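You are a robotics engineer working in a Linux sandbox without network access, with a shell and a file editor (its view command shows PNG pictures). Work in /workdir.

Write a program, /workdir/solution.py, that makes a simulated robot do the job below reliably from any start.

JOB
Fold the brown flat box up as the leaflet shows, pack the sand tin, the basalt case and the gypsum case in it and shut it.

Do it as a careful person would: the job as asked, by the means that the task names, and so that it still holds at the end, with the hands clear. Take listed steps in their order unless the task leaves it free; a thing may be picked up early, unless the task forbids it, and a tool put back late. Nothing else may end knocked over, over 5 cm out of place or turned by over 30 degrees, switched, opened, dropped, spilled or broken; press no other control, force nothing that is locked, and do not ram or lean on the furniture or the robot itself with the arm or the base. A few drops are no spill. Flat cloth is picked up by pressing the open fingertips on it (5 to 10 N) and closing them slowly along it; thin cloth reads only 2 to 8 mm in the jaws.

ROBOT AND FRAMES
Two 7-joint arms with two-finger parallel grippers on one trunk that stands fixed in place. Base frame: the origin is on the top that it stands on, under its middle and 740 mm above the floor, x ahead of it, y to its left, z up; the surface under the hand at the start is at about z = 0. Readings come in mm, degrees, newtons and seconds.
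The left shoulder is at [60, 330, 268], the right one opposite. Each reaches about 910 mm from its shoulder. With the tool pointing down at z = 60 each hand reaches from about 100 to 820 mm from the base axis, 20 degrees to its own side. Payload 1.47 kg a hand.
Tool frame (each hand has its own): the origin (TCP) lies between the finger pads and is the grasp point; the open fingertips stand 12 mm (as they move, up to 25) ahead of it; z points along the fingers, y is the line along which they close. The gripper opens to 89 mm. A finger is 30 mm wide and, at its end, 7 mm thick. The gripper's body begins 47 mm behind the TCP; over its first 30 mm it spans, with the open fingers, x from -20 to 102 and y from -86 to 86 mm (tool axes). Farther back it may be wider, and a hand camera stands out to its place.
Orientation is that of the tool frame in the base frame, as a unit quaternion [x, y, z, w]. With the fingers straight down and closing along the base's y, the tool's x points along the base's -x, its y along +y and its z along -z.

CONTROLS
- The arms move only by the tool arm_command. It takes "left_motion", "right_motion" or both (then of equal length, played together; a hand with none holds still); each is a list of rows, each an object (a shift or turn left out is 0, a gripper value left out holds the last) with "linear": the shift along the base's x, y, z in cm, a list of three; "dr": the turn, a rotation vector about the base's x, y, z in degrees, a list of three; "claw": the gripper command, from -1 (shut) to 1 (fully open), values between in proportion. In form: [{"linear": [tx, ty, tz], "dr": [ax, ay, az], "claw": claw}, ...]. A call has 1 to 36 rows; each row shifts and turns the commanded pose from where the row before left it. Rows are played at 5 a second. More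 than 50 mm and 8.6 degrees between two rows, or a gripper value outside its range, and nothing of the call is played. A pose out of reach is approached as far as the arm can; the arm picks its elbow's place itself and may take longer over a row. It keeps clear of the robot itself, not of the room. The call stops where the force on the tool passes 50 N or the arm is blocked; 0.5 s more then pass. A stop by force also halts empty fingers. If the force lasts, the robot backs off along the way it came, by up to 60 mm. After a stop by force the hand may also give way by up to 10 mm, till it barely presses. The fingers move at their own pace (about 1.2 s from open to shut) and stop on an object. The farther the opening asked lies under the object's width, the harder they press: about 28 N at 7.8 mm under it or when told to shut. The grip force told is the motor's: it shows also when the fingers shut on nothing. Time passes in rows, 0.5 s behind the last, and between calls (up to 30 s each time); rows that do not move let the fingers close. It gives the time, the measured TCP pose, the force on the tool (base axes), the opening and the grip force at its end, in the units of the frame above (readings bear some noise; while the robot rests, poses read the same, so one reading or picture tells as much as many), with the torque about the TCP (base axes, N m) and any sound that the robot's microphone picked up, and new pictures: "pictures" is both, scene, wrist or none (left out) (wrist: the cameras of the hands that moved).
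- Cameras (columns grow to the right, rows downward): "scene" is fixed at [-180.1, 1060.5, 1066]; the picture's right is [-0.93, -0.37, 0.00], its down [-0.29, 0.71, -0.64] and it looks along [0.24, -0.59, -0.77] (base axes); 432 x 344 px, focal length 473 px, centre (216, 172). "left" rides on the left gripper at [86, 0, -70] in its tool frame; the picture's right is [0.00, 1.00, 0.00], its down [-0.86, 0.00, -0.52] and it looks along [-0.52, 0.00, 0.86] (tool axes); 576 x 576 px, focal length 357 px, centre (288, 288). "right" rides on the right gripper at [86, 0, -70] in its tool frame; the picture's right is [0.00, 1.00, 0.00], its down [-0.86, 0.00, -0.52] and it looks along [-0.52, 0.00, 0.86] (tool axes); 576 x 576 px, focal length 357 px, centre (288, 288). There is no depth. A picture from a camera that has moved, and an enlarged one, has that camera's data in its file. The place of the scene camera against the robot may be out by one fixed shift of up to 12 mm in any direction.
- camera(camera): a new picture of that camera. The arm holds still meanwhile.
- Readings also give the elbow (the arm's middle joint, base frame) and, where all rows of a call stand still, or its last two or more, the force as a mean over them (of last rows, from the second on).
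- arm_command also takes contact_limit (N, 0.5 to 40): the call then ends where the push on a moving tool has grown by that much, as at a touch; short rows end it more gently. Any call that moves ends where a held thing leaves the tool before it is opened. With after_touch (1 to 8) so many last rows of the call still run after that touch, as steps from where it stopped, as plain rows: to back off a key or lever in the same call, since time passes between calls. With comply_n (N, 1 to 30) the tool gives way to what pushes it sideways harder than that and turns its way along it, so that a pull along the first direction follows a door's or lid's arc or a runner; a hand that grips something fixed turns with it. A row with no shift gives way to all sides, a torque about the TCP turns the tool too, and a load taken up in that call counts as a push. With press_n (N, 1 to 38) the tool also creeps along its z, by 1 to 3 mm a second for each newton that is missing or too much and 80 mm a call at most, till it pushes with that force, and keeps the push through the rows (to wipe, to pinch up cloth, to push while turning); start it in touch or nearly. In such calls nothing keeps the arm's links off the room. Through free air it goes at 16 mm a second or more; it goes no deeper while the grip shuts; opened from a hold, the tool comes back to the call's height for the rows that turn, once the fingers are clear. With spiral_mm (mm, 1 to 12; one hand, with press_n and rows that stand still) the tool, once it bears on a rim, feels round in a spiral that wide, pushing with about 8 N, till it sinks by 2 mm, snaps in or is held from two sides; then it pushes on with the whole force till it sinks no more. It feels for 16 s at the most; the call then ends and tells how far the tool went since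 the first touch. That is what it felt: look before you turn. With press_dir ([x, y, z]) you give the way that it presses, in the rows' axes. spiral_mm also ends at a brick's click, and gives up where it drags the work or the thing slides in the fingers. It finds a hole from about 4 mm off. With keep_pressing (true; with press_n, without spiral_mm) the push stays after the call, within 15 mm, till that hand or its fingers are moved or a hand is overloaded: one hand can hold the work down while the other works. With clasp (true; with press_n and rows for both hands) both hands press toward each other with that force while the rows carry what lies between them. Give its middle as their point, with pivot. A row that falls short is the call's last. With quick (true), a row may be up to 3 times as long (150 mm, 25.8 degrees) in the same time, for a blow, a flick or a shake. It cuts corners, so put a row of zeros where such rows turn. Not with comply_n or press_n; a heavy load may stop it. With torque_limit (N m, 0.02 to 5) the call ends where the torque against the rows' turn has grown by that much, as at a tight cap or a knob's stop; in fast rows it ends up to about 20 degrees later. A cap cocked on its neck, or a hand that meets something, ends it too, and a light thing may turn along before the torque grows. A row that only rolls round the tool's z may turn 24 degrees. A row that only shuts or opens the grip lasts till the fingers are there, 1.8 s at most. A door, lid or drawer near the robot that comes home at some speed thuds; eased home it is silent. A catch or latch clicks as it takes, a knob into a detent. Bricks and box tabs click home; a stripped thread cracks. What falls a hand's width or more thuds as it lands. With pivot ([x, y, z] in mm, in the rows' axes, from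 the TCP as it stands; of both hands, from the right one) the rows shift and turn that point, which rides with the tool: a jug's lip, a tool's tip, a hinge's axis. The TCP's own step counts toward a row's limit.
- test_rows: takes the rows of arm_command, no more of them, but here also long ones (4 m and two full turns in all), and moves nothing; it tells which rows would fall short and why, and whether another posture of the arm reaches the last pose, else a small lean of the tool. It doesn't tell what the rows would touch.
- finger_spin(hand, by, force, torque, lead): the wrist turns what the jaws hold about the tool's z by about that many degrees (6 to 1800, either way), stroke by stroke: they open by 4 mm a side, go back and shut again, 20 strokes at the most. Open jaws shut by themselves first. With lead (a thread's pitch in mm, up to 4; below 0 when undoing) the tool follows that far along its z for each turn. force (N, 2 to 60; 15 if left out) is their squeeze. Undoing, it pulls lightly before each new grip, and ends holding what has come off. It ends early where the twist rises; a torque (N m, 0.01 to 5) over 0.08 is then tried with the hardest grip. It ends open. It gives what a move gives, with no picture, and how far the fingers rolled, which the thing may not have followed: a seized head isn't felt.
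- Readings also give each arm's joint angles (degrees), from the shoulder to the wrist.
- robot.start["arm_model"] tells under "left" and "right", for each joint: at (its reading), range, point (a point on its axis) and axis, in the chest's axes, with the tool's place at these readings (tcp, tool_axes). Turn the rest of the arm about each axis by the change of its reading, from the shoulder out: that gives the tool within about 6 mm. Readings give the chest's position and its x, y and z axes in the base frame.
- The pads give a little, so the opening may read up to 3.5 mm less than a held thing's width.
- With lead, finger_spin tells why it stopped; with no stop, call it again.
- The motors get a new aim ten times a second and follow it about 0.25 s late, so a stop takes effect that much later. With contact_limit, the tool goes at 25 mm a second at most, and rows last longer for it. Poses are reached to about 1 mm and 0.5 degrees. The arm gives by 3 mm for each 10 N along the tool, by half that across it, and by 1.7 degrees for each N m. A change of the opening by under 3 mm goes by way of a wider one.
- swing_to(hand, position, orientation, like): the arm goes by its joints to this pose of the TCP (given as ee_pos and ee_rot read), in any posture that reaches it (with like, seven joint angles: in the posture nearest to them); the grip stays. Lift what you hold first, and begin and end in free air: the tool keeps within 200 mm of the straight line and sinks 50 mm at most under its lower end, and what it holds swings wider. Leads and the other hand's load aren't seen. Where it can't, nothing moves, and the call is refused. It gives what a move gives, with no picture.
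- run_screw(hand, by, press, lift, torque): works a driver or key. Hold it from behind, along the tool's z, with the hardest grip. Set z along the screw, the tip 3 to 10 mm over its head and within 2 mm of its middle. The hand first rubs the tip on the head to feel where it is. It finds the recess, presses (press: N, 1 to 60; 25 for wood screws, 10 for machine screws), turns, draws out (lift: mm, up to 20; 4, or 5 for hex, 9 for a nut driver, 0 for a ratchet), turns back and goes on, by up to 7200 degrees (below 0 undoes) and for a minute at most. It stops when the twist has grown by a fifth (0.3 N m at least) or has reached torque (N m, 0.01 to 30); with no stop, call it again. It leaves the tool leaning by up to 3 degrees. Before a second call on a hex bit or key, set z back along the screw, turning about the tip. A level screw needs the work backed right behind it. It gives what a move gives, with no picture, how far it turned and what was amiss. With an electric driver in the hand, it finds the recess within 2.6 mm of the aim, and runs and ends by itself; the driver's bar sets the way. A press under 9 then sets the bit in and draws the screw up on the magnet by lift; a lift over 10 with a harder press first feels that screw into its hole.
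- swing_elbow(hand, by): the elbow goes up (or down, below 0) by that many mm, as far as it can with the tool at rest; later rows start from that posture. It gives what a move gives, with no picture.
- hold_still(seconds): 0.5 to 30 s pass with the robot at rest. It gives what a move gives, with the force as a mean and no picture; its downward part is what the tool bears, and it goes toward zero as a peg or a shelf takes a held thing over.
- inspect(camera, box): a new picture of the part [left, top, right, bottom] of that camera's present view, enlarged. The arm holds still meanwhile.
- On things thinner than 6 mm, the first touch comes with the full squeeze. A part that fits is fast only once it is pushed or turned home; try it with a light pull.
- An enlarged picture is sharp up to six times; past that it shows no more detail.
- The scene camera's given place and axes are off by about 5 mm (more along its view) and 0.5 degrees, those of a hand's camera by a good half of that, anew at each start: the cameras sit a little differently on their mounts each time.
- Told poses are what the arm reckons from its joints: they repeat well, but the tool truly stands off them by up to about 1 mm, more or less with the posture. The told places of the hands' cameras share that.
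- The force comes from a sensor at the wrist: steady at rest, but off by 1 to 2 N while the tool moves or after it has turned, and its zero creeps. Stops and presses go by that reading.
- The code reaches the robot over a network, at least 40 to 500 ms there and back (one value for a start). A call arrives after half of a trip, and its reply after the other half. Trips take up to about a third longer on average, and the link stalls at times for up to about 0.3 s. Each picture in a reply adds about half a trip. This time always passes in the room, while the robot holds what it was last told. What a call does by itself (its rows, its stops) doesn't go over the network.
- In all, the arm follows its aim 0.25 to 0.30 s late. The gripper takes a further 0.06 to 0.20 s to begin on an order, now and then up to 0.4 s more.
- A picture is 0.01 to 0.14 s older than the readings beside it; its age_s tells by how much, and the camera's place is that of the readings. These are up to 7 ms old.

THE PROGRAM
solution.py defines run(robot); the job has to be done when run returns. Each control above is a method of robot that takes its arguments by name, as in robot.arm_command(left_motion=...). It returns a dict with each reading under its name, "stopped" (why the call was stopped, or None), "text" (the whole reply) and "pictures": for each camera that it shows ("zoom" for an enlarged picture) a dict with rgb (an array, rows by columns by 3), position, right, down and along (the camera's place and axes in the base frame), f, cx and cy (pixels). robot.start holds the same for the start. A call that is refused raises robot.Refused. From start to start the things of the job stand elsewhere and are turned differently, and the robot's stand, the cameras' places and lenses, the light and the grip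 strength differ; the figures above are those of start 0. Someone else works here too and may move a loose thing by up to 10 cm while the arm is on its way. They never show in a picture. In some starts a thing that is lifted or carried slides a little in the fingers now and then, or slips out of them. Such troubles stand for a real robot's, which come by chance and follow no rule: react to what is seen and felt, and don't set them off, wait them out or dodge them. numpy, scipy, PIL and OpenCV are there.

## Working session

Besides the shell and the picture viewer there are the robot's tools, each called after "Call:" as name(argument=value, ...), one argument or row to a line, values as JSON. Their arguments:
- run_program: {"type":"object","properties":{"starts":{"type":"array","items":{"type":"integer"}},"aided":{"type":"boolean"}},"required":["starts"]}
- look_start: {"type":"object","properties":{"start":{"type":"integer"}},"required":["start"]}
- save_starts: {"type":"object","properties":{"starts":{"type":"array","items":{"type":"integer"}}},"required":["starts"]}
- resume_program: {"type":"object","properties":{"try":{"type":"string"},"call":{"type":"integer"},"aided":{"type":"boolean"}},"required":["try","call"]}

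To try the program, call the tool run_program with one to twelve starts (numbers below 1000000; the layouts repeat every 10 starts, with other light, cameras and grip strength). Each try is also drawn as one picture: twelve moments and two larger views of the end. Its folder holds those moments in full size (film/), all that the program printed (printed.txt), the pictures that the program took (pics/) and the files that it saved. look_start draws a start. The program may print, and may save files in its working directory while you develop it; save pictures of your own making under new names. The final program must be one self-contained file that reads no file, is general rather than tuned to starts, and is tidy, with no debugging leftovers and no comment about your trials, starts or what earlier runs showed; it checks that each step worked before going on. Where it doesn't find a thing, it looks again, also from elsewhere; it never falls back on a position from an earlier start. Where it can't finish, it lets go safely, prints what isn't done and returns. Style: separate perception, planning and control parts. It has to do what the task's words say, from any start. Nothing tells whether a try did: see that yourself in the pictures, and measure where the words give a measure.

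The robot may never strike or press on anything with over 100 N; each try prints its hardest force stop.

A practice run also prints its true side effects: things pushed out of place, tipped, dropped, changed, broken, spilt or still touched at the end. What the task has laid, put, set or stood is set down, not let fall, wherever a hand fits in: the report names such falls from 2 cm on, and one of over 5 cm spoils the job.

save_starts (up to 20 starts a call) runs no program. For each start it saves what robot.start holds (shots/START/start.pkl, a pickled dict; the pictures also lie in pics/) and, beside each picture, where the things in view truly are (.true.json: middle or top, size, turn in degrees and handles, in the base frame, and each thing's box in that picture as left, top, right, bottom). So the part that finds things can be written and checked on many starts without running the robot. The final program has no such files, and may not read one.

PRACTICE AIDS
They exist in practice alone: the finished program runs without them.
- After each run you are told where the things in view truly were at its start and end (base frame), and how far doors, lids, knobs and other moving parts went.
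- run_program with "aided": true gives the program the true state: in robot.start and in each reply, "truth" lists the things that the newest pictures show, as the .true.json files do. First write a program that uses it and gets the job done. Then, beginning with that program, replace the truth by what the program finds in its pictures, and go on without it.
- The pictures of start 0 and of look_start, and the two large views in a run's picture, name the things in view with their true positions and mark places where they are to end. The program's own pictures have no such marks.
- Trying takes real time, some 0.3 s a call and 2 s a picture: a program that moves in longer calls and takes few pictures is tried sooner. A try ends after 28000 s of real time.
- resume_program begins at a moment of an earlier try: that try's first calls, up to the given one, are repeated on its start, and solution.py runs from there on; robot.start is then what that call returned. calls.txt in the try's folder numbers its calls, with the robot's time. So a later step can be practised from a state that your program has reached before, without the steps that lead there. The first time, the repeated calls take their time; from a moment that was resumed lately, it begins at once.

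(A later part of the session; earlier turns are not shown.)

```bash
cd /workdir && cat src/40_steps.py src/15_robot.py
```

```text
# ======================================================================
# Planning: the steps of the leaflet, and the ways two hands can stand for each
# ======================================================================
# Poses in this part are in the box frame.

HOVER = 105.0          # height of the TCP at which the fingertips are clear of the walls
CREASE_MOMENT = 250.0  # N mm with which a long crease resists
BACK_HINGE, FRONT_MIDDLE = 96.5, -93.0


@dataclass(frozen=True, eq=False)
class Peg:
    """The shut fingers as a peg that works at one crease; poses give its leading bottom edge."""
    hinge: np.ndarray
    out: np.ndarray
    heading: float

    def shifted(self, outward=0.0, upward=0.0):
        return replace(self, hinge=self.hinge + outward * self.out + upward * UP)

    def at(self, radius, z, lean=4.0, force=(0.0, 0.0)):
        axes = leaning(down(self.heading), self.out, lean)
        trailing = FINGER_HALF_WIDTH * axes[:, 0] * np.sign(axes[:, 0] @ self.out)
        pose = tip_at(self.hinge + radius * self.out + z * UP + trailing, axes)
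        return pose.pushing(force[0] * self.out + force[1] * UP)

    def on_panel(self, radius, angle, lean=4.0, overlap=0.0, inward=0.0, around=0.0):
        """Against the outside of the panel when it is folded by the angle, reaching past that spot by the overlap."""
        c, s = cos(angle), sin(angle)
        return self.at(radius * c + CARD / 2 * s - overlap * sin(lean),
                       radius * s + CARD / 2 * (1 - c) - overlap * cos(lean),
                       lean, (-inward * c - around * s, -inward * s + around * c))


def peg_for(name, along, flipped=False):
    """A peg at this panel's crease, so far along it; unless flipped, the camera is on the outside."""
    out = vec(*PANELS[name].out)
    return Peg(vec(*PANELS[name].hinge) + along * vec(abs(out[1]), abs(out[0])), out, bearing(out) + 180 * flipped)


def ear_pose(name, heading, angle, z=20.0):
    """The peg against the outside of an ear that is folded by the angle."""
    ear = PANELS[name]
    side, end = np.sign(ear.hinge[0]), ear.out[1]
    along, outside = vec(-side * sin(angle), end * cos(angle)), vec(side * cos(angle), end * sin(angle))
    return tip_at(vec(*ear.hinge, z) + 33 * along + 17 * outside, down(heading))


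def jaw_pose(heading, v, z, gap=0.0, force=(0.0, 0.0)):
    """At the middle of the front wall, with the tip of the inner finger's pad at v and z."""
    return tip_at(vec(0, v - gap / 2, z), down(heading), gap).pushing(vec(0, *force))


def flap_pose(u, heading, angle, height, gap):
    """Astride the standing flap, with the whole lid raised by the angle about the back wall's crease."""
    raised, upright = turn(vec(angle, 0)), turn(vec(-0.4 * angle, 0))
    flap = vec(0, PANELS["flap"].hinge[1] - BACK_HINGE) + upright @ vec(0, 0, height + 25)
    return Pose(vec(u, BACK_HINGE, CARD / 2) + raised @ flap, raised @ upright @ down(heading), gap)


def lid_peg(u, heading=90.0):
    """A peg at the lid's crease when the back wall stands."""
    return Peg(vec(u, BACK_HINGE, PANELS["back wall"].width), vec(0, 1), heading)


def wing_pose(side, heading, back, lid, u=89.0, force=0.0, ahead=0.0):
    """The peg against the outside of a wing, at these angles of the back wall and the lid."""
    wall, total = PANELS["back wall"].width, back + lid
    v = BACK_HINGE + wall * cos(back) + 140 * cos(total) - 18 * sin(total) - ahead
    z = CARD / 2 + wall * sin(back) + 140 * sin(total) + 18 * cos(total)
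    return Peg(vec(0, v), vec(side, 0), heading).at(u, z, force=(-force, 0))


@dataclass(frozen=True, eq=False)
class Stance:
    """One hand's part in a step: its telling poses, from the one where it hovers on."""
    poses: list
    cost: float = 0.0
    detail: object = None


@dataclass(frozen=True, eq=False)
class Step:
    name: str
    kind: str
    panel: str
    result: dict      # the crease angles that it leaves
    outcomes: list    # the angles that it may leave when it goes wrong
    pairs: list       # stances of the working and the helping hand, and a cost


def hover_then(*poses):
    return [poses[0].at_height(HOVER), *poses]


def holding_stances(spots):
    return [Stance(hover_then(tip_at(vec(u, v, CARD), down(heading))), detail=vec(u, v))
            for u, v in spots for heading in range(0, 360, 45)]


def wall_grips(spots, headings):
    return [Stance(hover_then(Pose(vec(u, v, 43), down(heading), 32)), 0.02 * min(abs(u), abs(v)))
            for u, v in spots for heading in headings]


def raising_pairs(name, alongs, holding_spots, farthest):
    """One hand raises a flat panel, the other holds the blank down in line with it."""
    width, helpers, pairs = PANELS[name].width, holding_stances(holding_spots), []
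    for along, flipped in itertools.product(alongs, (False, True)):
        peg = peg_for(name, along, flipped)
        worker = Stance(hover_then(peg.at(width + 7, 0, 1), peg.on_panel(width - 11, farthest)),
                        0.04 * abs(along - np.mean(alongs)), peg)
        for helper in helpers:
            aside = norm(np.cross(peg.out, helper.detail - peg.hinge))
            if aside <= 45:
                pairs.append((worker, helper, 0.002 * aside ** 2))
    return pairs


def sweep_of(name, angles):
    return [{name: float(angle)} for angle in angles]


def side_step(side, sign):
    name = f"{side} side"
    ears = {f"{side} front ear": -13.0, f"{side} back ear": -13.0}
    spots = grid([-sign * 35, -sign * 58], range(-60, 61, 30))
    return Step(f"raise the {name}", "raise_side", name, {name: 88.0, **ears},
                sweep_of(name, range(0, 80, 4)) + [{name: float(angle), **ears} for angle in range(60, 112, 2)],
                raising_pairs(name, (-65, -35, 0, 35, 65), spots, 150))


def ear_step(side, end):
    name = f"{side} {end} ear"
    toward = PANELS[name].out[1]
    pegs = [peg_for(f"{side} side", 68 * toward, flipped) for flipped in (False, True)]
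    workers = [Stance(hover_then(*(ear_pose(name, peg.heading, angle) for angle in (-42, 50, 170)), peg.at(22, 38, 0)),
                      detail=peg) for peg in pegs]
    helpers = holding_stances(grid([-50, 0, 50], [0, -60, -125] if toward > 0 else [0, 60, 130]))
    return Step(f"fold the {name} in", "fold_ear", name, {name: 89.0}, sweep_of(name, (-13, 0)),
                [(worker, helper, 0.04 * norm(helper.detail - vec(*PANELS[name].hinge)))
                 for worker in workers for helper in helpers])


def squaring_step(side, sign):
    name = f"{side} side"
    pegs = [peg_for(name, along, flipped) for along in (-60, 0, 60) for flipped in (False, True)]
    workers = [Stance(hover_then(peg.at(22, 38, 0), peg.at(-5, 38, 0)), detail=peg) for peg in pegs]
    helpers = holding_stances(grid([0, -sign * 50], [-55, 0, 55]))
    return Step(f"set the {name} upright", "square_side", name, {name: 89.0}, sweep_of(name, range(60, 100, 2)),
                [(worker, helper, 0.04 * abs(helper.detail[1] - worker.detail.hinge[1]))
                 for worker in workers for helper in helpers])


def front_step():
    peg = peg_for("front wall", 0)
    workers = [Stance(hover_then(peg.at(106, 0, 1), peg.on_panel(97, 35, overlap=10), jaw_pose(-90, -66, 56),
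                                 jaw_pose((heading - 90) / 2, -63, 56), jaw_pose(heading, -63, 40, 46),
                                 jaw_pose(heading, -70, 6, 30)), detail=heading) for heading in (0, -180)]
    helpers = holding_stances(grid([-30, 0, 30], [66]))
    kinks = ((0, 0), (5, 15), (15, 28), (35, 30), (56, 40), (85, 95))
    return Step("roll the front wall over and lock it", "roll_front", "front wall",
                {"front wall": 90.0, "wall top": 85.0, "inner wall": 95.0},
                [{"front wall": wall, "wall top": top, "inner wall": inner}
                 for wall in range(0, 81, 5) for top, inner in kinks],
                [(worker, helper, 0.05 * abs(helper.detail[0])) for worker in workers for helper in helpers])


def wing_step(side, sign):
    name = f"{side} wing"
    return Step(f"raise the {name}", "raise_wing", name, {name: 64.0}, sweep_of(name, range(0, 100, 4)),
                raising_pairs(name, (215, 250, 285), grid([-sign * 35, -sign * 58], range(190, 300, 30)), 118))


def flap_step():
    return Step("raise the lid's flap", "raise_flap", "flap", {"flap": 89.0}, sweep_of("flap", range(0, 120, 4)),
                raising_pairs("flap", (-40, 0, 40), grid([-40, 0, 40], [170, 195]), 150))


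def back_step():
    workers = []
    for u, heading in itertools.product((-30, 0, 30), (0, 180)):
        peg = peg_for("back wall", u)
        workers.append(Stance(hover_then(
            flap_pose(u, heading, 0, 14, 30), flap_pose(u, heading, 42, 14, 0), peg.at(242, 5, 3),
            peg.on_panel(230, 25, 15, 28), peg.on_panel(230, 55, 15, 35), peg.on_panel(230, 90, 0, 40),
            lid_peg(u).on_panel(150, 125, 0)), 0.03 * abs(u), (u, heading)))
    helpers = wall_grips([(u, FRONT_MIDDLE) for u in (-60, 0, 60)], (0, 180))
    return Step("raise the back wall and the lid", "raise_back", "back wall", {"back wall": 41.0, "lid": 16.0},
                [{"back wall": back, "lid": lid} for back, lid in grid(range(0, 70, 5), range(0, 31, 6))],
                [(worker, helper, 0) for worker in workers for helper in helpers])


def lid_outcomes():
    tucked = {"back wall": 90.0, "left wing": 87.0, "right wing": 87.0}
    return ([{**tucked, "lid": float(lid)} for lid in range(30, 93, 2)]
            + [{"back wall": back, "lid": lid, "left wing": 64.0, "right wing": 64.0}
               for back, lid in grid(range(30, 91, 6), range(10, 71, 6))])


def tuck_step():
    def stances(side):
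        return [Stance([wing_pose(side, heading, 41, 16, 120).moved(70 * UP), wing_pose(side, heading, 41, 16, 120)]
                       + [wing_pose(side, heading, *angles) for angles in ((41, 16), (90, 25), (90, 73))]
                       + [wing_pose(side, heading, 90, 73, 104).moved(z * UP) for z in (0, 50)],
                       3 * (side * cos(heading) < 0), heading) for heading in (0, 180)]
    return Step("lower the lid with its wings inside", "tuck_wings", "lid",
                {"back wall": 84.0, "lid": 66.0, "left wing": 87.0, "right wing": 87.0}, lid_outcomes(),
                [(worker, helper, 0) for worker in stances(1) for helper in stances(-1)])


def shut_step():
    pegs = [(lid_peg(u), radius) for u in (-45, 0, 45) for radius in (90, 115)]
    workers = [Stance([peg.on_panel(radius, 165, 0).moved(55 * UP), peg.on_panel(radius, 170, 0)],
                      0.04 * abs(peg.hinge[0]) + 0.05 * (115 - radius), (peg, radius)) for peg, radius in pegs]
    guides = [Peg(vec(u, 0), vec(0, -1), -90) for u in (-50, 0, 50)]
    helpers = [Stance([guide.at(130, 100, 12), guide.at(85, 60, 12), guide.at(130, 62, 12)],
                      0.03 * abs(guide.hinge[0]), guide) for guide in guides]
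    return Step("shut the lid with its flap inside", "press_shut", "lid", {"back wall": 90.0, "lid": 90.0},
                lid_outcomes(), [(worker, helper, 0) for worker in workers for helper in helpers])


SIDES = (("left", -1), ("right", 1))
# The stages follow the leaflet; within a stage the order is free.
STAGES = (
    [side_step(*side) for side in SIDES],
    [ear_step(side, end) for side, _ in SIDES for end in ("front", "back")],
    [squaring_step(*side) for side in SIDES],
    [front_step()],
    [wing_step(*side) for side in SIDES] + [flap_step()],
    [back_step()],
    [tuck_step()],
    [shut_step()],
)


def is_done(step, angles):
    angle = angles[step.panel]
    if step.kind == "raise_side":
        ears = max(angles[name] for name, panel in PANELS.items() if panel.parent == step.panel)
        return angle > (60 if ears > 45 else 84)
    return {"fold_ear": angle > 80, "square_side": not 60 < angle < 85 or front_locked(angles),
            "roll_front": front_locked(angles), "raise_wing": angle > 52, "raise_flap": angle > 78,
            "raise_back": angle + angles["lid"] > 42, "tuck_wings": wings_tucked(angles),
            "press_shut": wings_tucked(angles) and angle + angles["back wall"] > 175.5}[step.kind]


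def steps_left(angles):
    return tuple(step for stage in STAGES for step in stage if not is_done(step, angles))


# ======================================================================
# Models: the robot
# ======================================================================

UPPER_ARM = (293.0, 52.5)        # along the link, and its offset
FOREARM = (342.5, 77.5)
WRIST = (247.0, 76.0)            # from the TCP back along the tool, then toward the shoulder
WRIST_REACH = (128.0, 645.0)     # least and greatest distance of the wrist from the shoulder
TURN_LIMIT = 172.0               # of the first and the last joint
JOINT_GIVE = np.array([0.2, 0.9, 1.5, 1.2, 5.0, 2.7, 3.0]) * 1e-6   # rad per N mm
WIDE_OPEN = 89.0
FINGER_HALF_WIDTH = 15.0

# Balls (x, y, z, radius) that enclose the hand, in its tool frame, and the mast, in the base frame.
HAND_BALLS = np.array([
    (0, 0, -251, 44), (0, 0, -206, 44), (0, 0, -156, 47), (0, 0, -106, 48), (0, 23, -68, 32),
    (0, -23, -68, 32), (0, 0, -30, 44), (-37, 0, -80, 24), (55, 0, -101, 24), (94, 0, -82, 27)], float)
FINGER_BALLS = np.array([(0, 1, 8, 17), (0, -1, 8, 17), (0, 1, -30, 36), (0, -1, -30, 36)], float)
ARM_RADII = np.array([58, 58, 55, 55, 55, 55, 60, 60, 62, 50], float)
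SHOULDER_BALLS = 2
BALL_RADII = np.concatenate([ARM_RADII, HAND_BALLS[:, 3], FINGER_BALLS[:, 3]])
MAST_BALLS = np.array(
    [(0, 0, 10, 52), (0, 0, 45, 50), (5, 0, 80, 42), (-55, 0, 85, 42)]
    + [(-20 - 0.25 * (z - 120), 0, z, 28) for z in range(120, 640, 40)], float)
FOOT_RADIUS = 66.0


def tip_reach(gap):
    """How far the fingertips stand ahead of the TCP at this opening."""
    return float(np.interp(gap, [0, 11, 22, 33, 44, 56, 67, 78, 89],
                           [24.4, 25.1, 25.2, 24.8, 23.7, 21.8, 19.3, 16.0, 12.0]))


def tip_at(point, axes, gap=0.0):
    """The pose that has the middle of the fingertips at the point."""
    return Pose(np.asarray(point, float) - axes[:, 2] * tip_reach(gap), axes, gap)


class Arm:
    """Kinematics, bulk and give of one arm, with its elbow straight up."""

    def __init__(self, hand, start):
        self.model = start["arm_model"][hand]
        self.shoulder = np.add(start["chest position"], self.model["point"][0])
        self.sign = np.sign(self.model["axis"][0][2])
        self.column = np.array([(*self.shoulder[:2], z, FOOT_RADIUS) for z in range(0, 301, 50)])

    def give(self, joints):
        """The matrix that takes a force at the fingertips to their deflection."""
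        axes, shift, points, lines = np.eye(3), np.zeros(3), [], []
        for angle, zero, point, line in zip(joints, self.model["at"], self.model["point"], self.model["axis"]):
            points.append(axes @ point + shift)
            lines.append(axes @ line)
            axes = axes @ turn(np.multiply(line, angle - zero))
            shift = points[-1] - axes @ point
        along = axes @ self.model["tool_axes"][2]
        levers = np.cross(lines, axes @ self.model["tcp"] + shift + tip_reach(0) * along - points)
        return levers.T * JOINT_GIVE @ levers + 0.074 * np.eye(3) + 0.173 * np.outer(along, along)

    def plane(self, p, axes):
        """For poses (n): the arm's level direction, its wrist in that plane and the pitch of both links."""
        top = p - WRIST[0] * axes[:, :, 2] - self.shoulder
        radius = norm(top[:, :2])
        wrist = np.stack([radius - WRIST[1], top[:, 2]], -1)
        span, upper, fore = norm(wrist), norm(UPPER_ARM), norm(FOREARM)
        opening = np.degrees(np.arccos(np.clip((span ** 2 + upper ** 2 - fore ** 2) / (2 * span * upper), -1, 1)))
        rise = bearing(wrist) + opening
        elbow = upper * np.stack([cos(rise), sin(rise)], -1)
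        upper_pitch = 90 - rise - bearing(np.array(UPPER_ARM))
        fore_pitch = 90 + bearing(wrist - elbow) - bearing(np.array(FOREARM))
        return top * [1, 1, 0] / np.maximum(radius, 1)[:, None], wrist, upper_pitch, fore_pitch

    def postures(self, p, axes):
        """Poses (n) as rows of angles: the arm's azimuth, the pitch of both links, the hand's twist and its two tilts."""
        out, _, upper, fore = self.plane(p, axes)
        own = turn(np.outer(-bearing(out), UP)) @ axes
        across = np.cross(-UP, own[..., 2])
        size = norm(across)[:, None]
        tilt = across / np.maximum(size, 1e-9) * np.degrees(np.arcsin(np.minimum(size, 1)))
        return np.column_stack([bearing(out), upper, fore, bearing((turn(-tilt) @ own)[..., 0]), tilt[:, :2]])

    def posture(self, pose):
        return self.postures(pose.p[None], pose.axes[None])[0]

    def upright_postures(self, rows):
        """The postures for rows of azimuth, radius, height and twist of an upright hand."""
        azimuth, radius, z, twist = np.transpose(rows)
        p = np.stack([self.shoulder[0] + radius * cos(azimuth), self.shoulder[1] + radius * sin(azimuth), z], -1)
        return self.postures(p, down(azimuth + np.clip(twist, -150, 150)))

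    def poses(self, postures):
        azimuth, upper, fore, twist, tilt_x, tilt_y = postures.T
        rise, fall = 90 - upper - bearing(np.array(UPPER_ARM)), fore - 90 + bearing(np.array(FOREARM))
        radius = norm(UPPER_ARM) * cos(rise) + norm(FOREARM) * cos(fall) + WRIST[1]
        top = np.stack([radius * cos(azimuth), radius * sin(azimuth),
                        norm(UPPER_ARM) * sin(rise) + norm(FOREARM) * sin(fall)], -1)
        axes = turn(np.outer(azimuth, UP)) @ turn(np.stack([tilt_x, tilt_y, 0 * twist], -1)) @ down(twist)
        return self.shoulder + top + WRIST[0] * axes[..., 2], axes

    def pose(self, posture):
        return Pose(*(part[0] for part in self.poses(posture[None])))

    def joints(self, posture):
        azimuth, upper, fore, twist = posture[:4]
        return [float(a) for a in (self.sign * azimuth, upper, 0, 180 - upper - fore, 0, fore, -self.sign * twist)]

    def balls(self, p, axes, gap):
        """For poses (n): the centres of the enclosing balls (n, k, 3) and the room left to the joints' ends."""
        out, wrist, upper, fore = self.plane(p, axes)
        inward = self.sign * np.cross(UP, out)
        rise = UP * cos(upper)[:, None] + out * sin(upper)[:, None]
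        back = UP * cos(fore)[:, None] - out * sin(fore)[:, None]
        centre = self.shoulder + out * wrist[:, :1] + UP * wrist[:, 1:]
        arm = [self.shoulder + rise * length + inward * bulge for length, bulge in ((0, 78), (90, 60), (200, 10), (290, 55))]
        arm += [centre + back * length for length in (295, 220, 150, 80, 5)] + [centre + 10 * out + 75 * axes[:, :, 2]]
        fingers = np.tile(FINGER_BALLS[:, :3], (len(p), 1, 1))
        fingers[..., 1] *= np.reshape(gap, (-1, 1)) / 2 + 1
        local = np.concatenate([np.tile(HAND_BALLS[:, :3], (len(p), 1, 1)), fingers], 1)
        hand = p[:, None] + local @ np.swapaxes(axes, 1, 2)
        twist = wrap(bearing(axes[:, :, 0]) - bearing(out))
        span = norm(wrist)
        spare = np.min([span - WRIST_REACH[0], WRIST_REACH[1] - span, wrist[:, 0] - 90,
                        TURN_LIMIT - abs(twist), TURN_LIMIT - abs(bearing(out))], 0)
        return np.concatenate([np.stack(arm, 1), hand], 1), spare
```

```bash
cd /workdir && cat src/45_planner.py
```

```text
# ======================================================================
# Planning: room to move, where to put things, and the ways there
# ======================================================================

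AMPLE, LEAST = 25.0, 2.0   # clearances: enough, and the least that is accepted
MOVING_COST = 15.0         # of shifting the box once, on the scale of crowding()
LONGEST_DRAG = 20          # places of a route
RIMS = {name: np.concatenate([outline, along_outline(outline, 30)[0]]) for name, outline in OUTLINES.items()}


def crowding(clearance):
    return np.where(clearance < LEAST, np.inf, 0.1 * np.maximum(AMPLE - clearance, 0) ** 2)


def apart(first, second):
    """The clearance between two arms, given by their balls."""
    return (distances(first, second) - BALL_RADII - BALL_RADII[:, None]).min((-1, -2))


def polyline(knots, steps_for):
    """The knots with points put in between; steps_for tells how many steps a leg needs."""
    legs = [np.linspace(a, b, int(np.ceil(steps_for(a, b))) + 1)[1:] for a, b in zip(knots, knots[1:])]
    return np.concatenate([np.asarray(knots[:1], float)] + legs)


class Room:
    """The robot, the table, the leaflet and the wall."""

    def __init__(self, start):
        self.arms = {hand: Arm(hand, start) for hand in HANDS}
        self.table = None
        self.solids = [Solid(UP[None], np.array([LEAFLET_SIZE[2]]))]   # until it is seen, the leaflet may be anywhere
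        self.shunned = {hand: [] for hand in HANDS}                    # where an arm has been held up, as its balls
        self.feet = np.array([MAST_BALLS[0]] + [arm.column[0] for arm in self.arms.values()])

    def distance(self, points):
        return np.min([solid.distance(points) for solid in self.solids], 0)

    def shun(self, hand, pose):
        self.shunned[hand].append(self.arms[hand].balls(pose.p[None], pose.axes[None], pose.gap)[0][0])

    def arm_clearance(self, hand, p, axes, gap):
        """For poses (n): the arm's balls, and how clear it is of its joints' ends and of what stands fixed."""
        balls, spare = self.arms[hand].balls(p, axes, gap)

        def clearance(fixed):
            return (distances(balls, fixed[:, :3]) - fixed[:, 3]).min(-1) - BALL_RADII

        others = np.concatenate([MAST_BALLS, self.arms[other(hand)].column])
        spare = np.minimum(spare, clearance(others).min(1))
        spare = np.minimum(spare, clearance(self.arms[hand].column)[:, len(ARM_RADII):].min(1))
        spare = np.minimum(spare, (self.distance(balls) - BALL_RADII)[:, SHOULDER_BALLS:].min(1))
        for shunned in self.shunned[hand]:
            spare = np.minimum(spare, LEAST + 2 + 0.3 * norm(balls - shunned).max(1))
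        return balls, spare

    def stance_clearance(self, hand, poses, places):
        """The same for poses (k) in the frame of a thing at each of some places (n), taken in one go."""
        count = len(places)
        p = placed(places, np.array([pose.p for pose in poses]))
        axes = turn(np.outer(places[:, 2], UP))[:, None] @ np.array([pose.axes for pose in poses])
        balls, spare = self.arm_clearance(hand, p.reshape(-1, 3), axes.reshape(-1, 3, 3),
                                          np.tile([pose.gap for pose in poses], count))
        twist = wrap(bearing(axes[..., 0]) - bearing(p - self.arms[hand].shoulder))
        spare = np.where(np.ptp(twist, axis=1) > 180, -np.inf, spare.reshape(count, -1).min(1))
        return balls.reshape(count, len(poses), -1, 3).astype(np.float32), spare

    def screens(self, hand, poses):
        """Balls of the robot that may stand in this hand's view."""
        balls = [MAST_BALLS] + [arm.column for arm in self.arms.values()]
        for name, pose in poses.items():
            own = np.column_stack([self.arms[name].balls(pose.p[None], pose.axes[None], pose.gap)[0][0], BALL_RADII])
            balls.append(own[:len(ARM_RADII)] if name == hand else own)
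        return np.concatenate(balls)

    def panel_clearance(self, points, places):
        """Flat card slides under the robot's feet, raised card does not; none may touch the leaflet."""
        world = placed(places, points)
        spare = self.distance(world).min(1)
        if points[:, 2].max() > 2 * CARD:
            spare = np.minimum(spare, (distances(world * [1, 1, 0], self.feet[:, :3] * [1, 1, 0])
                                       - self.feet[:, 3]).min((1, 2)) + 5)
        return spare


class Chart:
    """What the steps cost with the box at each of some places."""

    def __init__(self, room, places):
        self.room, self.places = room, places
        self.support = 30 - room.table.distance(placed(places, OUTLINES["bottom"])).max(1)
        self.panels, self.steps = {}, {}

    def box_clearance(self, angles):
        spare, frames = self.support, panel_frames(angles)
        for name, rim in RIMS.items():
            points = rim @ frames[name][0].T + frames[name][1]
            key = np.rint(points).tobytes()
            if key not in self.panels:
                self.panels[key] = self.room.panel_clearance(points, self.places)
            spare = np.minimum(spare, self.panels[key])
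        return spare

    def hands(self, step, grudges=None):
        """For each place the least cost of the hands' stances, and the working hand and the stances for it."""
        cost, choice = np.full(len(self.places), np.inf), np.full(len(self.places), None)
        for hand in HANDS:
            workers = {worker: self.room.stance_clearance(hand, worker.poses, self.places)
                       for worker in dict.fromkeys(pair[0] for pair in step.pairs)}
            reached = np.flatnonzero(np.max([spare for _, spare in workers.values()], 0) >= LEAST)
            for helper in dict.fromkeys(pair[1] for pair in step.pairs) if len(reached) else ():
                helper_balls, helper_spare = self.room.stance_clearance(other(hand), helper.poses, self.places[reached])
                for worker, _, extra in (pair for pair in step.pairs if pair[1] is helper):
                    balls, spare = workers[worker]
                    extra += worker.cost + helper.cost + (grudges or {}).get((hand, worker), 0)
                    spare = np.minimum(spare[reached], helper_spare)
                    hopeful = crowding(spare) + extra < cost[reached]
                    index, moments = reached[hopeful], np.arange(max(len(worker.poses), len(helper.poses)))
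                    between = apart(balls[index].take(moments, 1, mode="clip"),
                                    helper_balls[hopeful].take(moments, 1, mode="clip")).min(1)
                    total = crowding(np.minimum(spare[hopeful], between)) + extra
                    better = total < cost[index]
                    cost[index[better]], choice[index[better]] = total[better], Casting(hand, worker, helper)
        return cost, choice

    def cost(self, step, angles):
        if step not in self.steps:
            self.steps[step] = self.hands(step)[0]
        stages = [{**angles, **{name: angles[name] + share * (end - angles[name]) for name, end in step.result.items()}}
                  for share in (0.15, 0.5, 1)]
        return self.steps[step] + crowding(np.min([self.box_clearance(stage) for stage in stages], 0))


@dataclass(frozen=True)
class Casting:
    """Which hand works in a step, and how both stand."""
    hand: str
    worker: Stance
    helper: Stance


@dataclass(frozen=True)
class Leg:
    step: Step
    place: Place
    angles: dict   # before the step


def walls_to_grip(angles):
    grips = wall_grips([(u, FRONT_MIDDLE) for u in (-50, 0, 50)], (0, 180)) if front_locked(angles) else []
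    for side, sign in SIDES:
        if 75 < angles[f"{side} side"] < 105:
            grips += wall_grips([(sign * 92, v) for v in (-50, 0, 50)], (90, -90))
    return grips


def spots_to_drag(place, goal):
    """Pulled in line with its middle, the flat blank does not turn."""
    middle, way = vec(0, 80), place.local(goal.origin)
    return [replace(stance, cost=0.4 * norm(np.cross(stance.detail - middle, way)) / max(norm(way), 1)
                    + 0.03 * norm(stance.detail - middle))
            for stance in holding_stances(grid([-40, 0, 40], [0, 40, 80, 120, 160]))]


class Planner:
    """Chooses where the box stands for each step, and how it and the samples get to their places."""

    def __init__(self, room, yaw):
        self.room = room
        self.spots = grid(range(120, 331, 12), range(-400, 401, 25))
        crosswise = 180.0 * round(yaw / 180)
        self.chart = Chart(room, np.concatenate([self.places_at(crosswise + slant) for slant in (-16, -8, 0, 8, 16)]))

    def places_at(self, yaw):
        places = np.column_stack([self.spots, np.full(len(self.spots), yaw)])
        walls = self.room.panel_clearance(RIMS["bottom"] + 10 * UP, places)
        return places[np.minimum(walls, Chart(self.room, places).support) > LEAST]

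    def itinerary(self, box, steps):
        """The cheapest order of the steps, each with a place for the box."""
        flat = not walls_to_grip(box.angles)   # a flat blank can be dragged but not turned
        nearby = Chart(self.room, np.vstack([box.place.array] + [self.places_at(box.place.yaw)] * flat))
        places = np.concatenate([nearby.places, self.chart.places])
        known = {}

        def solve(left, angles):
            if not left:
                return np.zeros(len(places)), None, None
            if left not in known:
                stage = next(stage for stage in STAGES if left[0] in stage)
                options = [step for step in left if step in stage]
                costs = np.array([np.concatenate([nearby.cost(step, angles), self.chart.cost(step, angles)])
                                  + solve(tuple(s for s in left if s is not step), {**angles, **step.result})[0]
                                  for step in options])
                value, goal = costs.min(0), np.arange(len(places))
                usable = np.flatnonzero(np.isfinite(value[:len(nearby.places) if flat and left == steps else None]))
                if len(usable) and not wings_tucked(angles):
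                    moved = (MOVING_COST + value[usable] + 0.03 * distances(places[:, :2], places[usable, :2])
                             + 0.1 * abs(wrap(places[:, 2:] - places[usable, 2])))
                    goal = np.where(moved.min(1) < value, usable[moved.argmin(1)], goal)
                    value = np.minimum(value, moved.min(1))
                known[left] = value, goal, [options[k] for k in costs.argmin(0)]
            return known[left]

        if not np.isfinite(solve(steps, box.angles)[0][0]):
            raise Setback("there is no room for the hands")
        legs, at, angles, left = [], 0, box.angles, steps
        while left:
            _, goal, best = known[left]
            at = goal[at]
            legs.append(Leg(best[at], Place(*places[at]), angles))
            angles, left = {**angles, **best[at].result}, tuple(s for s in left if s is not best[at])
        return legs

    def route(self, start, goal, angles):
        """Places (n, 3) along which the box slides from start to goal."""
        first, last = start.array, np.array([goal.x, goal.y, start.yaw + wrap(goal.yaw - start.yaw)])
        detours = [[(x, first[1], yaw), (x, last[1], yaw)]
                   for x in np.unique(self.spots[:, 0])[::2] for yaw in {first[2], last[2]}]

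        def steps_for(a, b):
            return max(norm(np.subtract(a, b)[:2]) / 12, abs(a[2] - b[2]) / 2)

        def cost(route):
            spare = Chart(self.room, route).box_clearance(angles)
            return len(route) + 0.05 * (np.maximum(min(AMPLE, spare[0], spare[-1]) - spare, 0) ** 2).sum()

        return min((polyline([first, *vias, last], steps_for) for vias in [[]] + detours), key=cost)

    def escort(self, route, stances):
        """The hand and stance that can follow the box farthest along the route, and that part of the route."""
        options = []
        for hand, stance in itertools.product(HANDS, stances):
            spare = self.room.stance_clearance(hand, stance.poses, route)[1]
            count = np.argmax(np.append(spare, -1) < 8)
            if count > 1:
                options.append((-count, stance.cost + float(crowding(spare[:count].min())), hand, stance))
        if not options:
            raise Setback("no hand can shift the box")
        count, _, hand, stance = min(options, key=lambda option: option[:2])
        return hand, stance, route[:-count]

    def claimed_ground(self, box, legs):
        """Points of the table that the box or the fingers at its rim will pass over."""
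        places, at = [], box.place
        for leg in legs:
            route = self.route(at, leg.place, leg.angles)[2:] if leg.place != at else []
            places.append(placed(np.vstack([leg.place.array, *route]), folded(SURFACE, leg.angles)).reshape(-1, 3))
            at = leg.place
        return cKDTree(np.concatenate(places)[:, :2])

    def free_spots(self, claimed, neighbours):
        """Goals on the table where a sample is out of the way."""
        spots = grid(range(-400, 701, 25), range(-700, 701, 25), [10])
        free = (self.room.table.distance(spots) < -60) & (claimed.query(spots[:, :2])[0] > 120)
        free &= self.room.distance(spots) > 90
        for place in neighbours:
            free &= norm(spots - place.origin) > 115
        return np.reshape([(x, y, yaw, 0) for x, y, _ in spots[free] for yaw in range(0, 360, 45)], (-1, 4))

    def transfer(self, sample, place, goals, into_box, clutter):
        """The best hand, grasp (in the sample's frame), width and goal; goals are rows of x, y, yaw and a cost."""
        options = []
        for hand, (heading, width), lean in itertools.product(HANDS, sample.grips, (0, 10, -10, 20, -20, 28, -28)):
            grasp = grasp_pose(heading, width, lean)
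            balls, spare = self.room.stance_clearance(hand, grasp_stance(grasp), place.array[None])
            fingers = balls[0, 1, -len(FINGER_BALLS):]
            beside = (clutter.query(fingers)[0] - FINGER_BALLS[:, 3]).min() + 12
            cost = crowding(min(spare[0], beside)) + 0.3 * max(60 - spare[0], 0) + 1.5 * abs(lean) + 0.6 * width
            if np.isfinite(cost) and len(goals) and (not into_box or (lean == 0 and width < 60)):
                poses = grasp_stance(grasp) + grasp_stance(grasp_pose(heading, width, 0))
                spare = self.room.stance_clearance(hand, poses, goals)[1]
                costs = (cost + goals[:, 3] + crowding(spare) + 0.3 * np.maximum(60 - spare, 0)
                         + 0.02 * norm(goals[:, :2] - place.array[:2]) + 0.01 * abs(wrap(goals[:, 2] - place.yaw)))
                options.append((costs.min(), hand, grasp, width, Place(*goals[costs.argmin(), :3])))
        best = min(options, key=lambda option: option[0], default=(np.inf,))
        return best[1:] if np.isfinite(best[0]) else None


def free_slots(box, sample, others):
    """Goals in the box where the sample and the fingers keep clear of these points of the other samples."""
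    slots = np.vstack([vec(*sample.slot), grid([-40, 0, 40], [-38, 0, 38], [0])])
    taken = (abs(box.place.local(others)[:, None, :2] - slots[:, :2]) < (39, 42)).all(2).any(0)
    return np.reshape([(*box.place.point(slot)[:2], box.place.yaw + yaw, 0.3 * norm(slot - slots[0]))
                       for slot in slots[~taken] for yaw in range(0, 360, sample.symmetry)], (-1, 4))


def grasp_pose(heading, width, lean):
    axes = leaning(down(heading), down(heading)[:, 0], lean)
    lowest = 4.5 + FINGER_HALF_WIDTH * sin(abs(lean))
    tips = vec(0, 0, SAMPLE_HEIGHT / 2) + axes[:, 2] * (SAMPLE_HEIGHT / 2 - lowest) / cos(lean)
    return tip_at(tips, axes, width).opened(min(WIDE_OPEN, width + 22))


def grasp_stance(grasp):
    return [grasp.at_height(HOVER + 25), grasp]


def viewpoints(room, box, height=380.0, swing=0.0):
    """A pose for each hand from which its camera looks along the box from one end."""
    lengthwise = folded(OUTLINES, box.angles)[:, 1]
    middle, options = (lengthwise.min() + lengthwise.max()) / 2, {}
    for hand, end in zip(HANDS, np.sign(cos(box.place.yaw)) * np.array([1, -1])):
        ahead, outward, turned = grid(range(0, 201, 25), range(-240, 121, 40), range(-60, 61, 15)).T
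        p = box.place.point([vec(0, middle + end * (130 + shift), height) for shift in outward]) + np.outer(ahead, [1, 0, 0])
        axes = down(box.place.yaw + end * (90 + swing) + turned)
        balls, spare = room.arm_clearance(hand, p, axes, WIDE_OPEN)
        cost = ahead + 0.5 * abs(outward) + abs(turned) + 20 * np.maximum(40 - spare, 0)
        best = np.argsort(cost)[:40]
        options[hand] = p[best], axes[best], balls[best], cost[best]
    left, right = options.values()
    cost = left[3][:, None] + right[3] + 20 * np.maximum(70 - apart(left[2][:, None], right[2]), 0)
    picks = np.unravel_index(cost.argmin(), cost.shape)
    return {hand: Pose(options[hand][0][k], options[hand][1][k], WIDE_OPEN) for hand, k in zip(HANDS, picks)}


def standing_by(room, hand, posture, busy):
    """A posture for the idle hand near its present one, clear of these postures of the other."""
    arm, partner = room.arms[hand], room.arms[other(hand)]
    options = np.vstack([posture, arm.upright_postures(grid(
        np.sign(arm.shoulder[1]) * np.arange(-30, 106, 15), [280, 360, 460], [400], posture[3] + vec(0, -60, 60)))])
    balls, spare = room.arm_clearance(hand, *arm.poses(options), WIDE_OPEN)
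    spare = np.minimum(spare - 15, apart(balls[:, None], partner.balls(*partner.poses(busy), WIDE_OPEN)[0]).min(1) - 45)
    return options[np.argmin(abs(options - posture).max(1) + 10 * np.maximum(AMPLE - spare, 0))]


class Router:
    """Finds swings that take the hands through free air, one at a time; costs are in seconds."""
    WANTED = 40.0   # clearance

    def __init__(self, room, clutter, gaps, laden, trails):
        self.room, self.clutter, self.gaps, self.laden, self.trails = room, clutter, gaps, laden, trails

    def clearance(self, hand, postures, partner):
        p, axes = self.room.arms[hand].poses(postures)
        balls, spare = self.room.arm_clearance(hand, p, axes, self.gaps[hand])
        things = (np.minimum(self.clutter.query(balls)[0], balls[..., 2]) - BALL_RADII).min(1)
        if hand == self.laden:
            things = np.minimum(things, self.clutter.query(p[:, None] + grid([-30, 0, 30], [-30, 0, 30], [-30]))[0].min(1))
        return np.min([spare, np.where(things > 0, 2 * things, things), apart(balls, partner)], 0)

    def stops(self, hand, start, goal):
        """Postures where a way may bend; start and goal come first."""
        arm, ends = self.room.arms[hand], np.array([start, goal])
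        p, axes = arm.poses(ends)
        raised = np.concatenate([arm.postures(p + rise * UP, axes) for rise in (0, 40, 100, 190, 290)])
        twisted = np.concatenate([np.where(np.arange(6) == 3, end, raised) for end in ends])
        low, high = np.minimum(ends.min(0), 0), np.maximum(ends.max(0), 0)
        scattered = np.random.default_rng(0).uniform((low[0] - 20, 200, 130, low[3] - 40),
                                                     (high[0] + 20, 480, 460, high[3] + 40), (70, 4))
        return np.vstack([ends, raised, twisted, arm.upright_postures(scattered), *self.trails[hand]])

    def way(self, hand, start, goal, partner_posture, budget):
        """The cost and the stops of one hand's cheapest way; its legs are checked only as they are needed."""
        partner = self.room.arms[other(hand)]
        partner = partner.balls(*partner.poses(partner_posture[None]), self.gaps[other(hand)])[0][0]
        stops = self.stops(hand, start, goal)
        spare = self.clearance(hand, stops, partner)
        at_ends = spare[:2]

        def allowance(postures, rate):
            return (at_ends + rate * abs(postures[:, None] - [start, goal]).max(2)).min(1)

        def risk(first, last):
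            postures = np.linspace(first, last, int((abs(last - first) / [2, 2, 2, 6, 3, 3]).max()) + 2)
            found = self.clearance(hand, postures, partner)
            if (found < np.minimum(allowance(postures, 0.3) - 4, 8)).any():
                return np.inf
            return 0.002 * (np.maximum(np.minimum(allowance(postures, 1), self.WANTED) - found, 0) ** 2).sum()

        stops = stops[spare >= np.minimum(allowance(stops, 0.3) - 4, 15)]
        costs = 0.9 + abs(stops[:, None] - stops).max(2) / 50
        checked, arrival = set(), 0.02 * max(self.WANTED - at_ends[1], 0) ** 2
        while at_ends[1] > -8 and len(checked) < 1500:
            totals, previous = dijkstra(costs, indices=0, return_predecessors=True)
            if not totals[1] + arrival < budget:
                break
            path = [1]
            while path[0] != 0:
                path.insert(0, previous[path[0]])
            fresh = set(zip(path, path[1:])) - checked
            if not fresh:
                return totals[1] + arrival, stops[path[1:]]
            for a, b in fresh:
                costs[a, b] += risk(stops[a], stops[b])
            checked |= fresh
        return np.inf, []

    def swings(self, start, goal):
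        """Pairs of hand and posture; if need be, one hand first makes room for the other."""
        orders = [[(hand, goal[hand]), (other(hand), goal[other(hand)])] for hand in HANDS]
        for hand in HANDS:
            aside = standing_by(self.room, hand, start[hand], np.linspace(start[other(hand)], goal[other(hand)], 6))
            orders.append([(hand, aside), (other(hand), goal[other(hand)]), (hand, goal[hand])])
        for budget in (25, 60, 400):
            best = None
            for order in orders:
                at, total, swings = dict(start), 0, []
                for hand, end in order:
                    if total < budget and abs(end - at[hand]).max() > 1.5:
                        cost, stops = self.way(hand, at[hand], end, at[other(hand)], budget - total)
                        at[hand], total, swings = end, total + cost, swings + [(hand, stop) for stop in stops]
                if total < budget:
                    budget, best = total, swings
            if best is not None:
                return best
        raise Setback("the hands find no free way")
```

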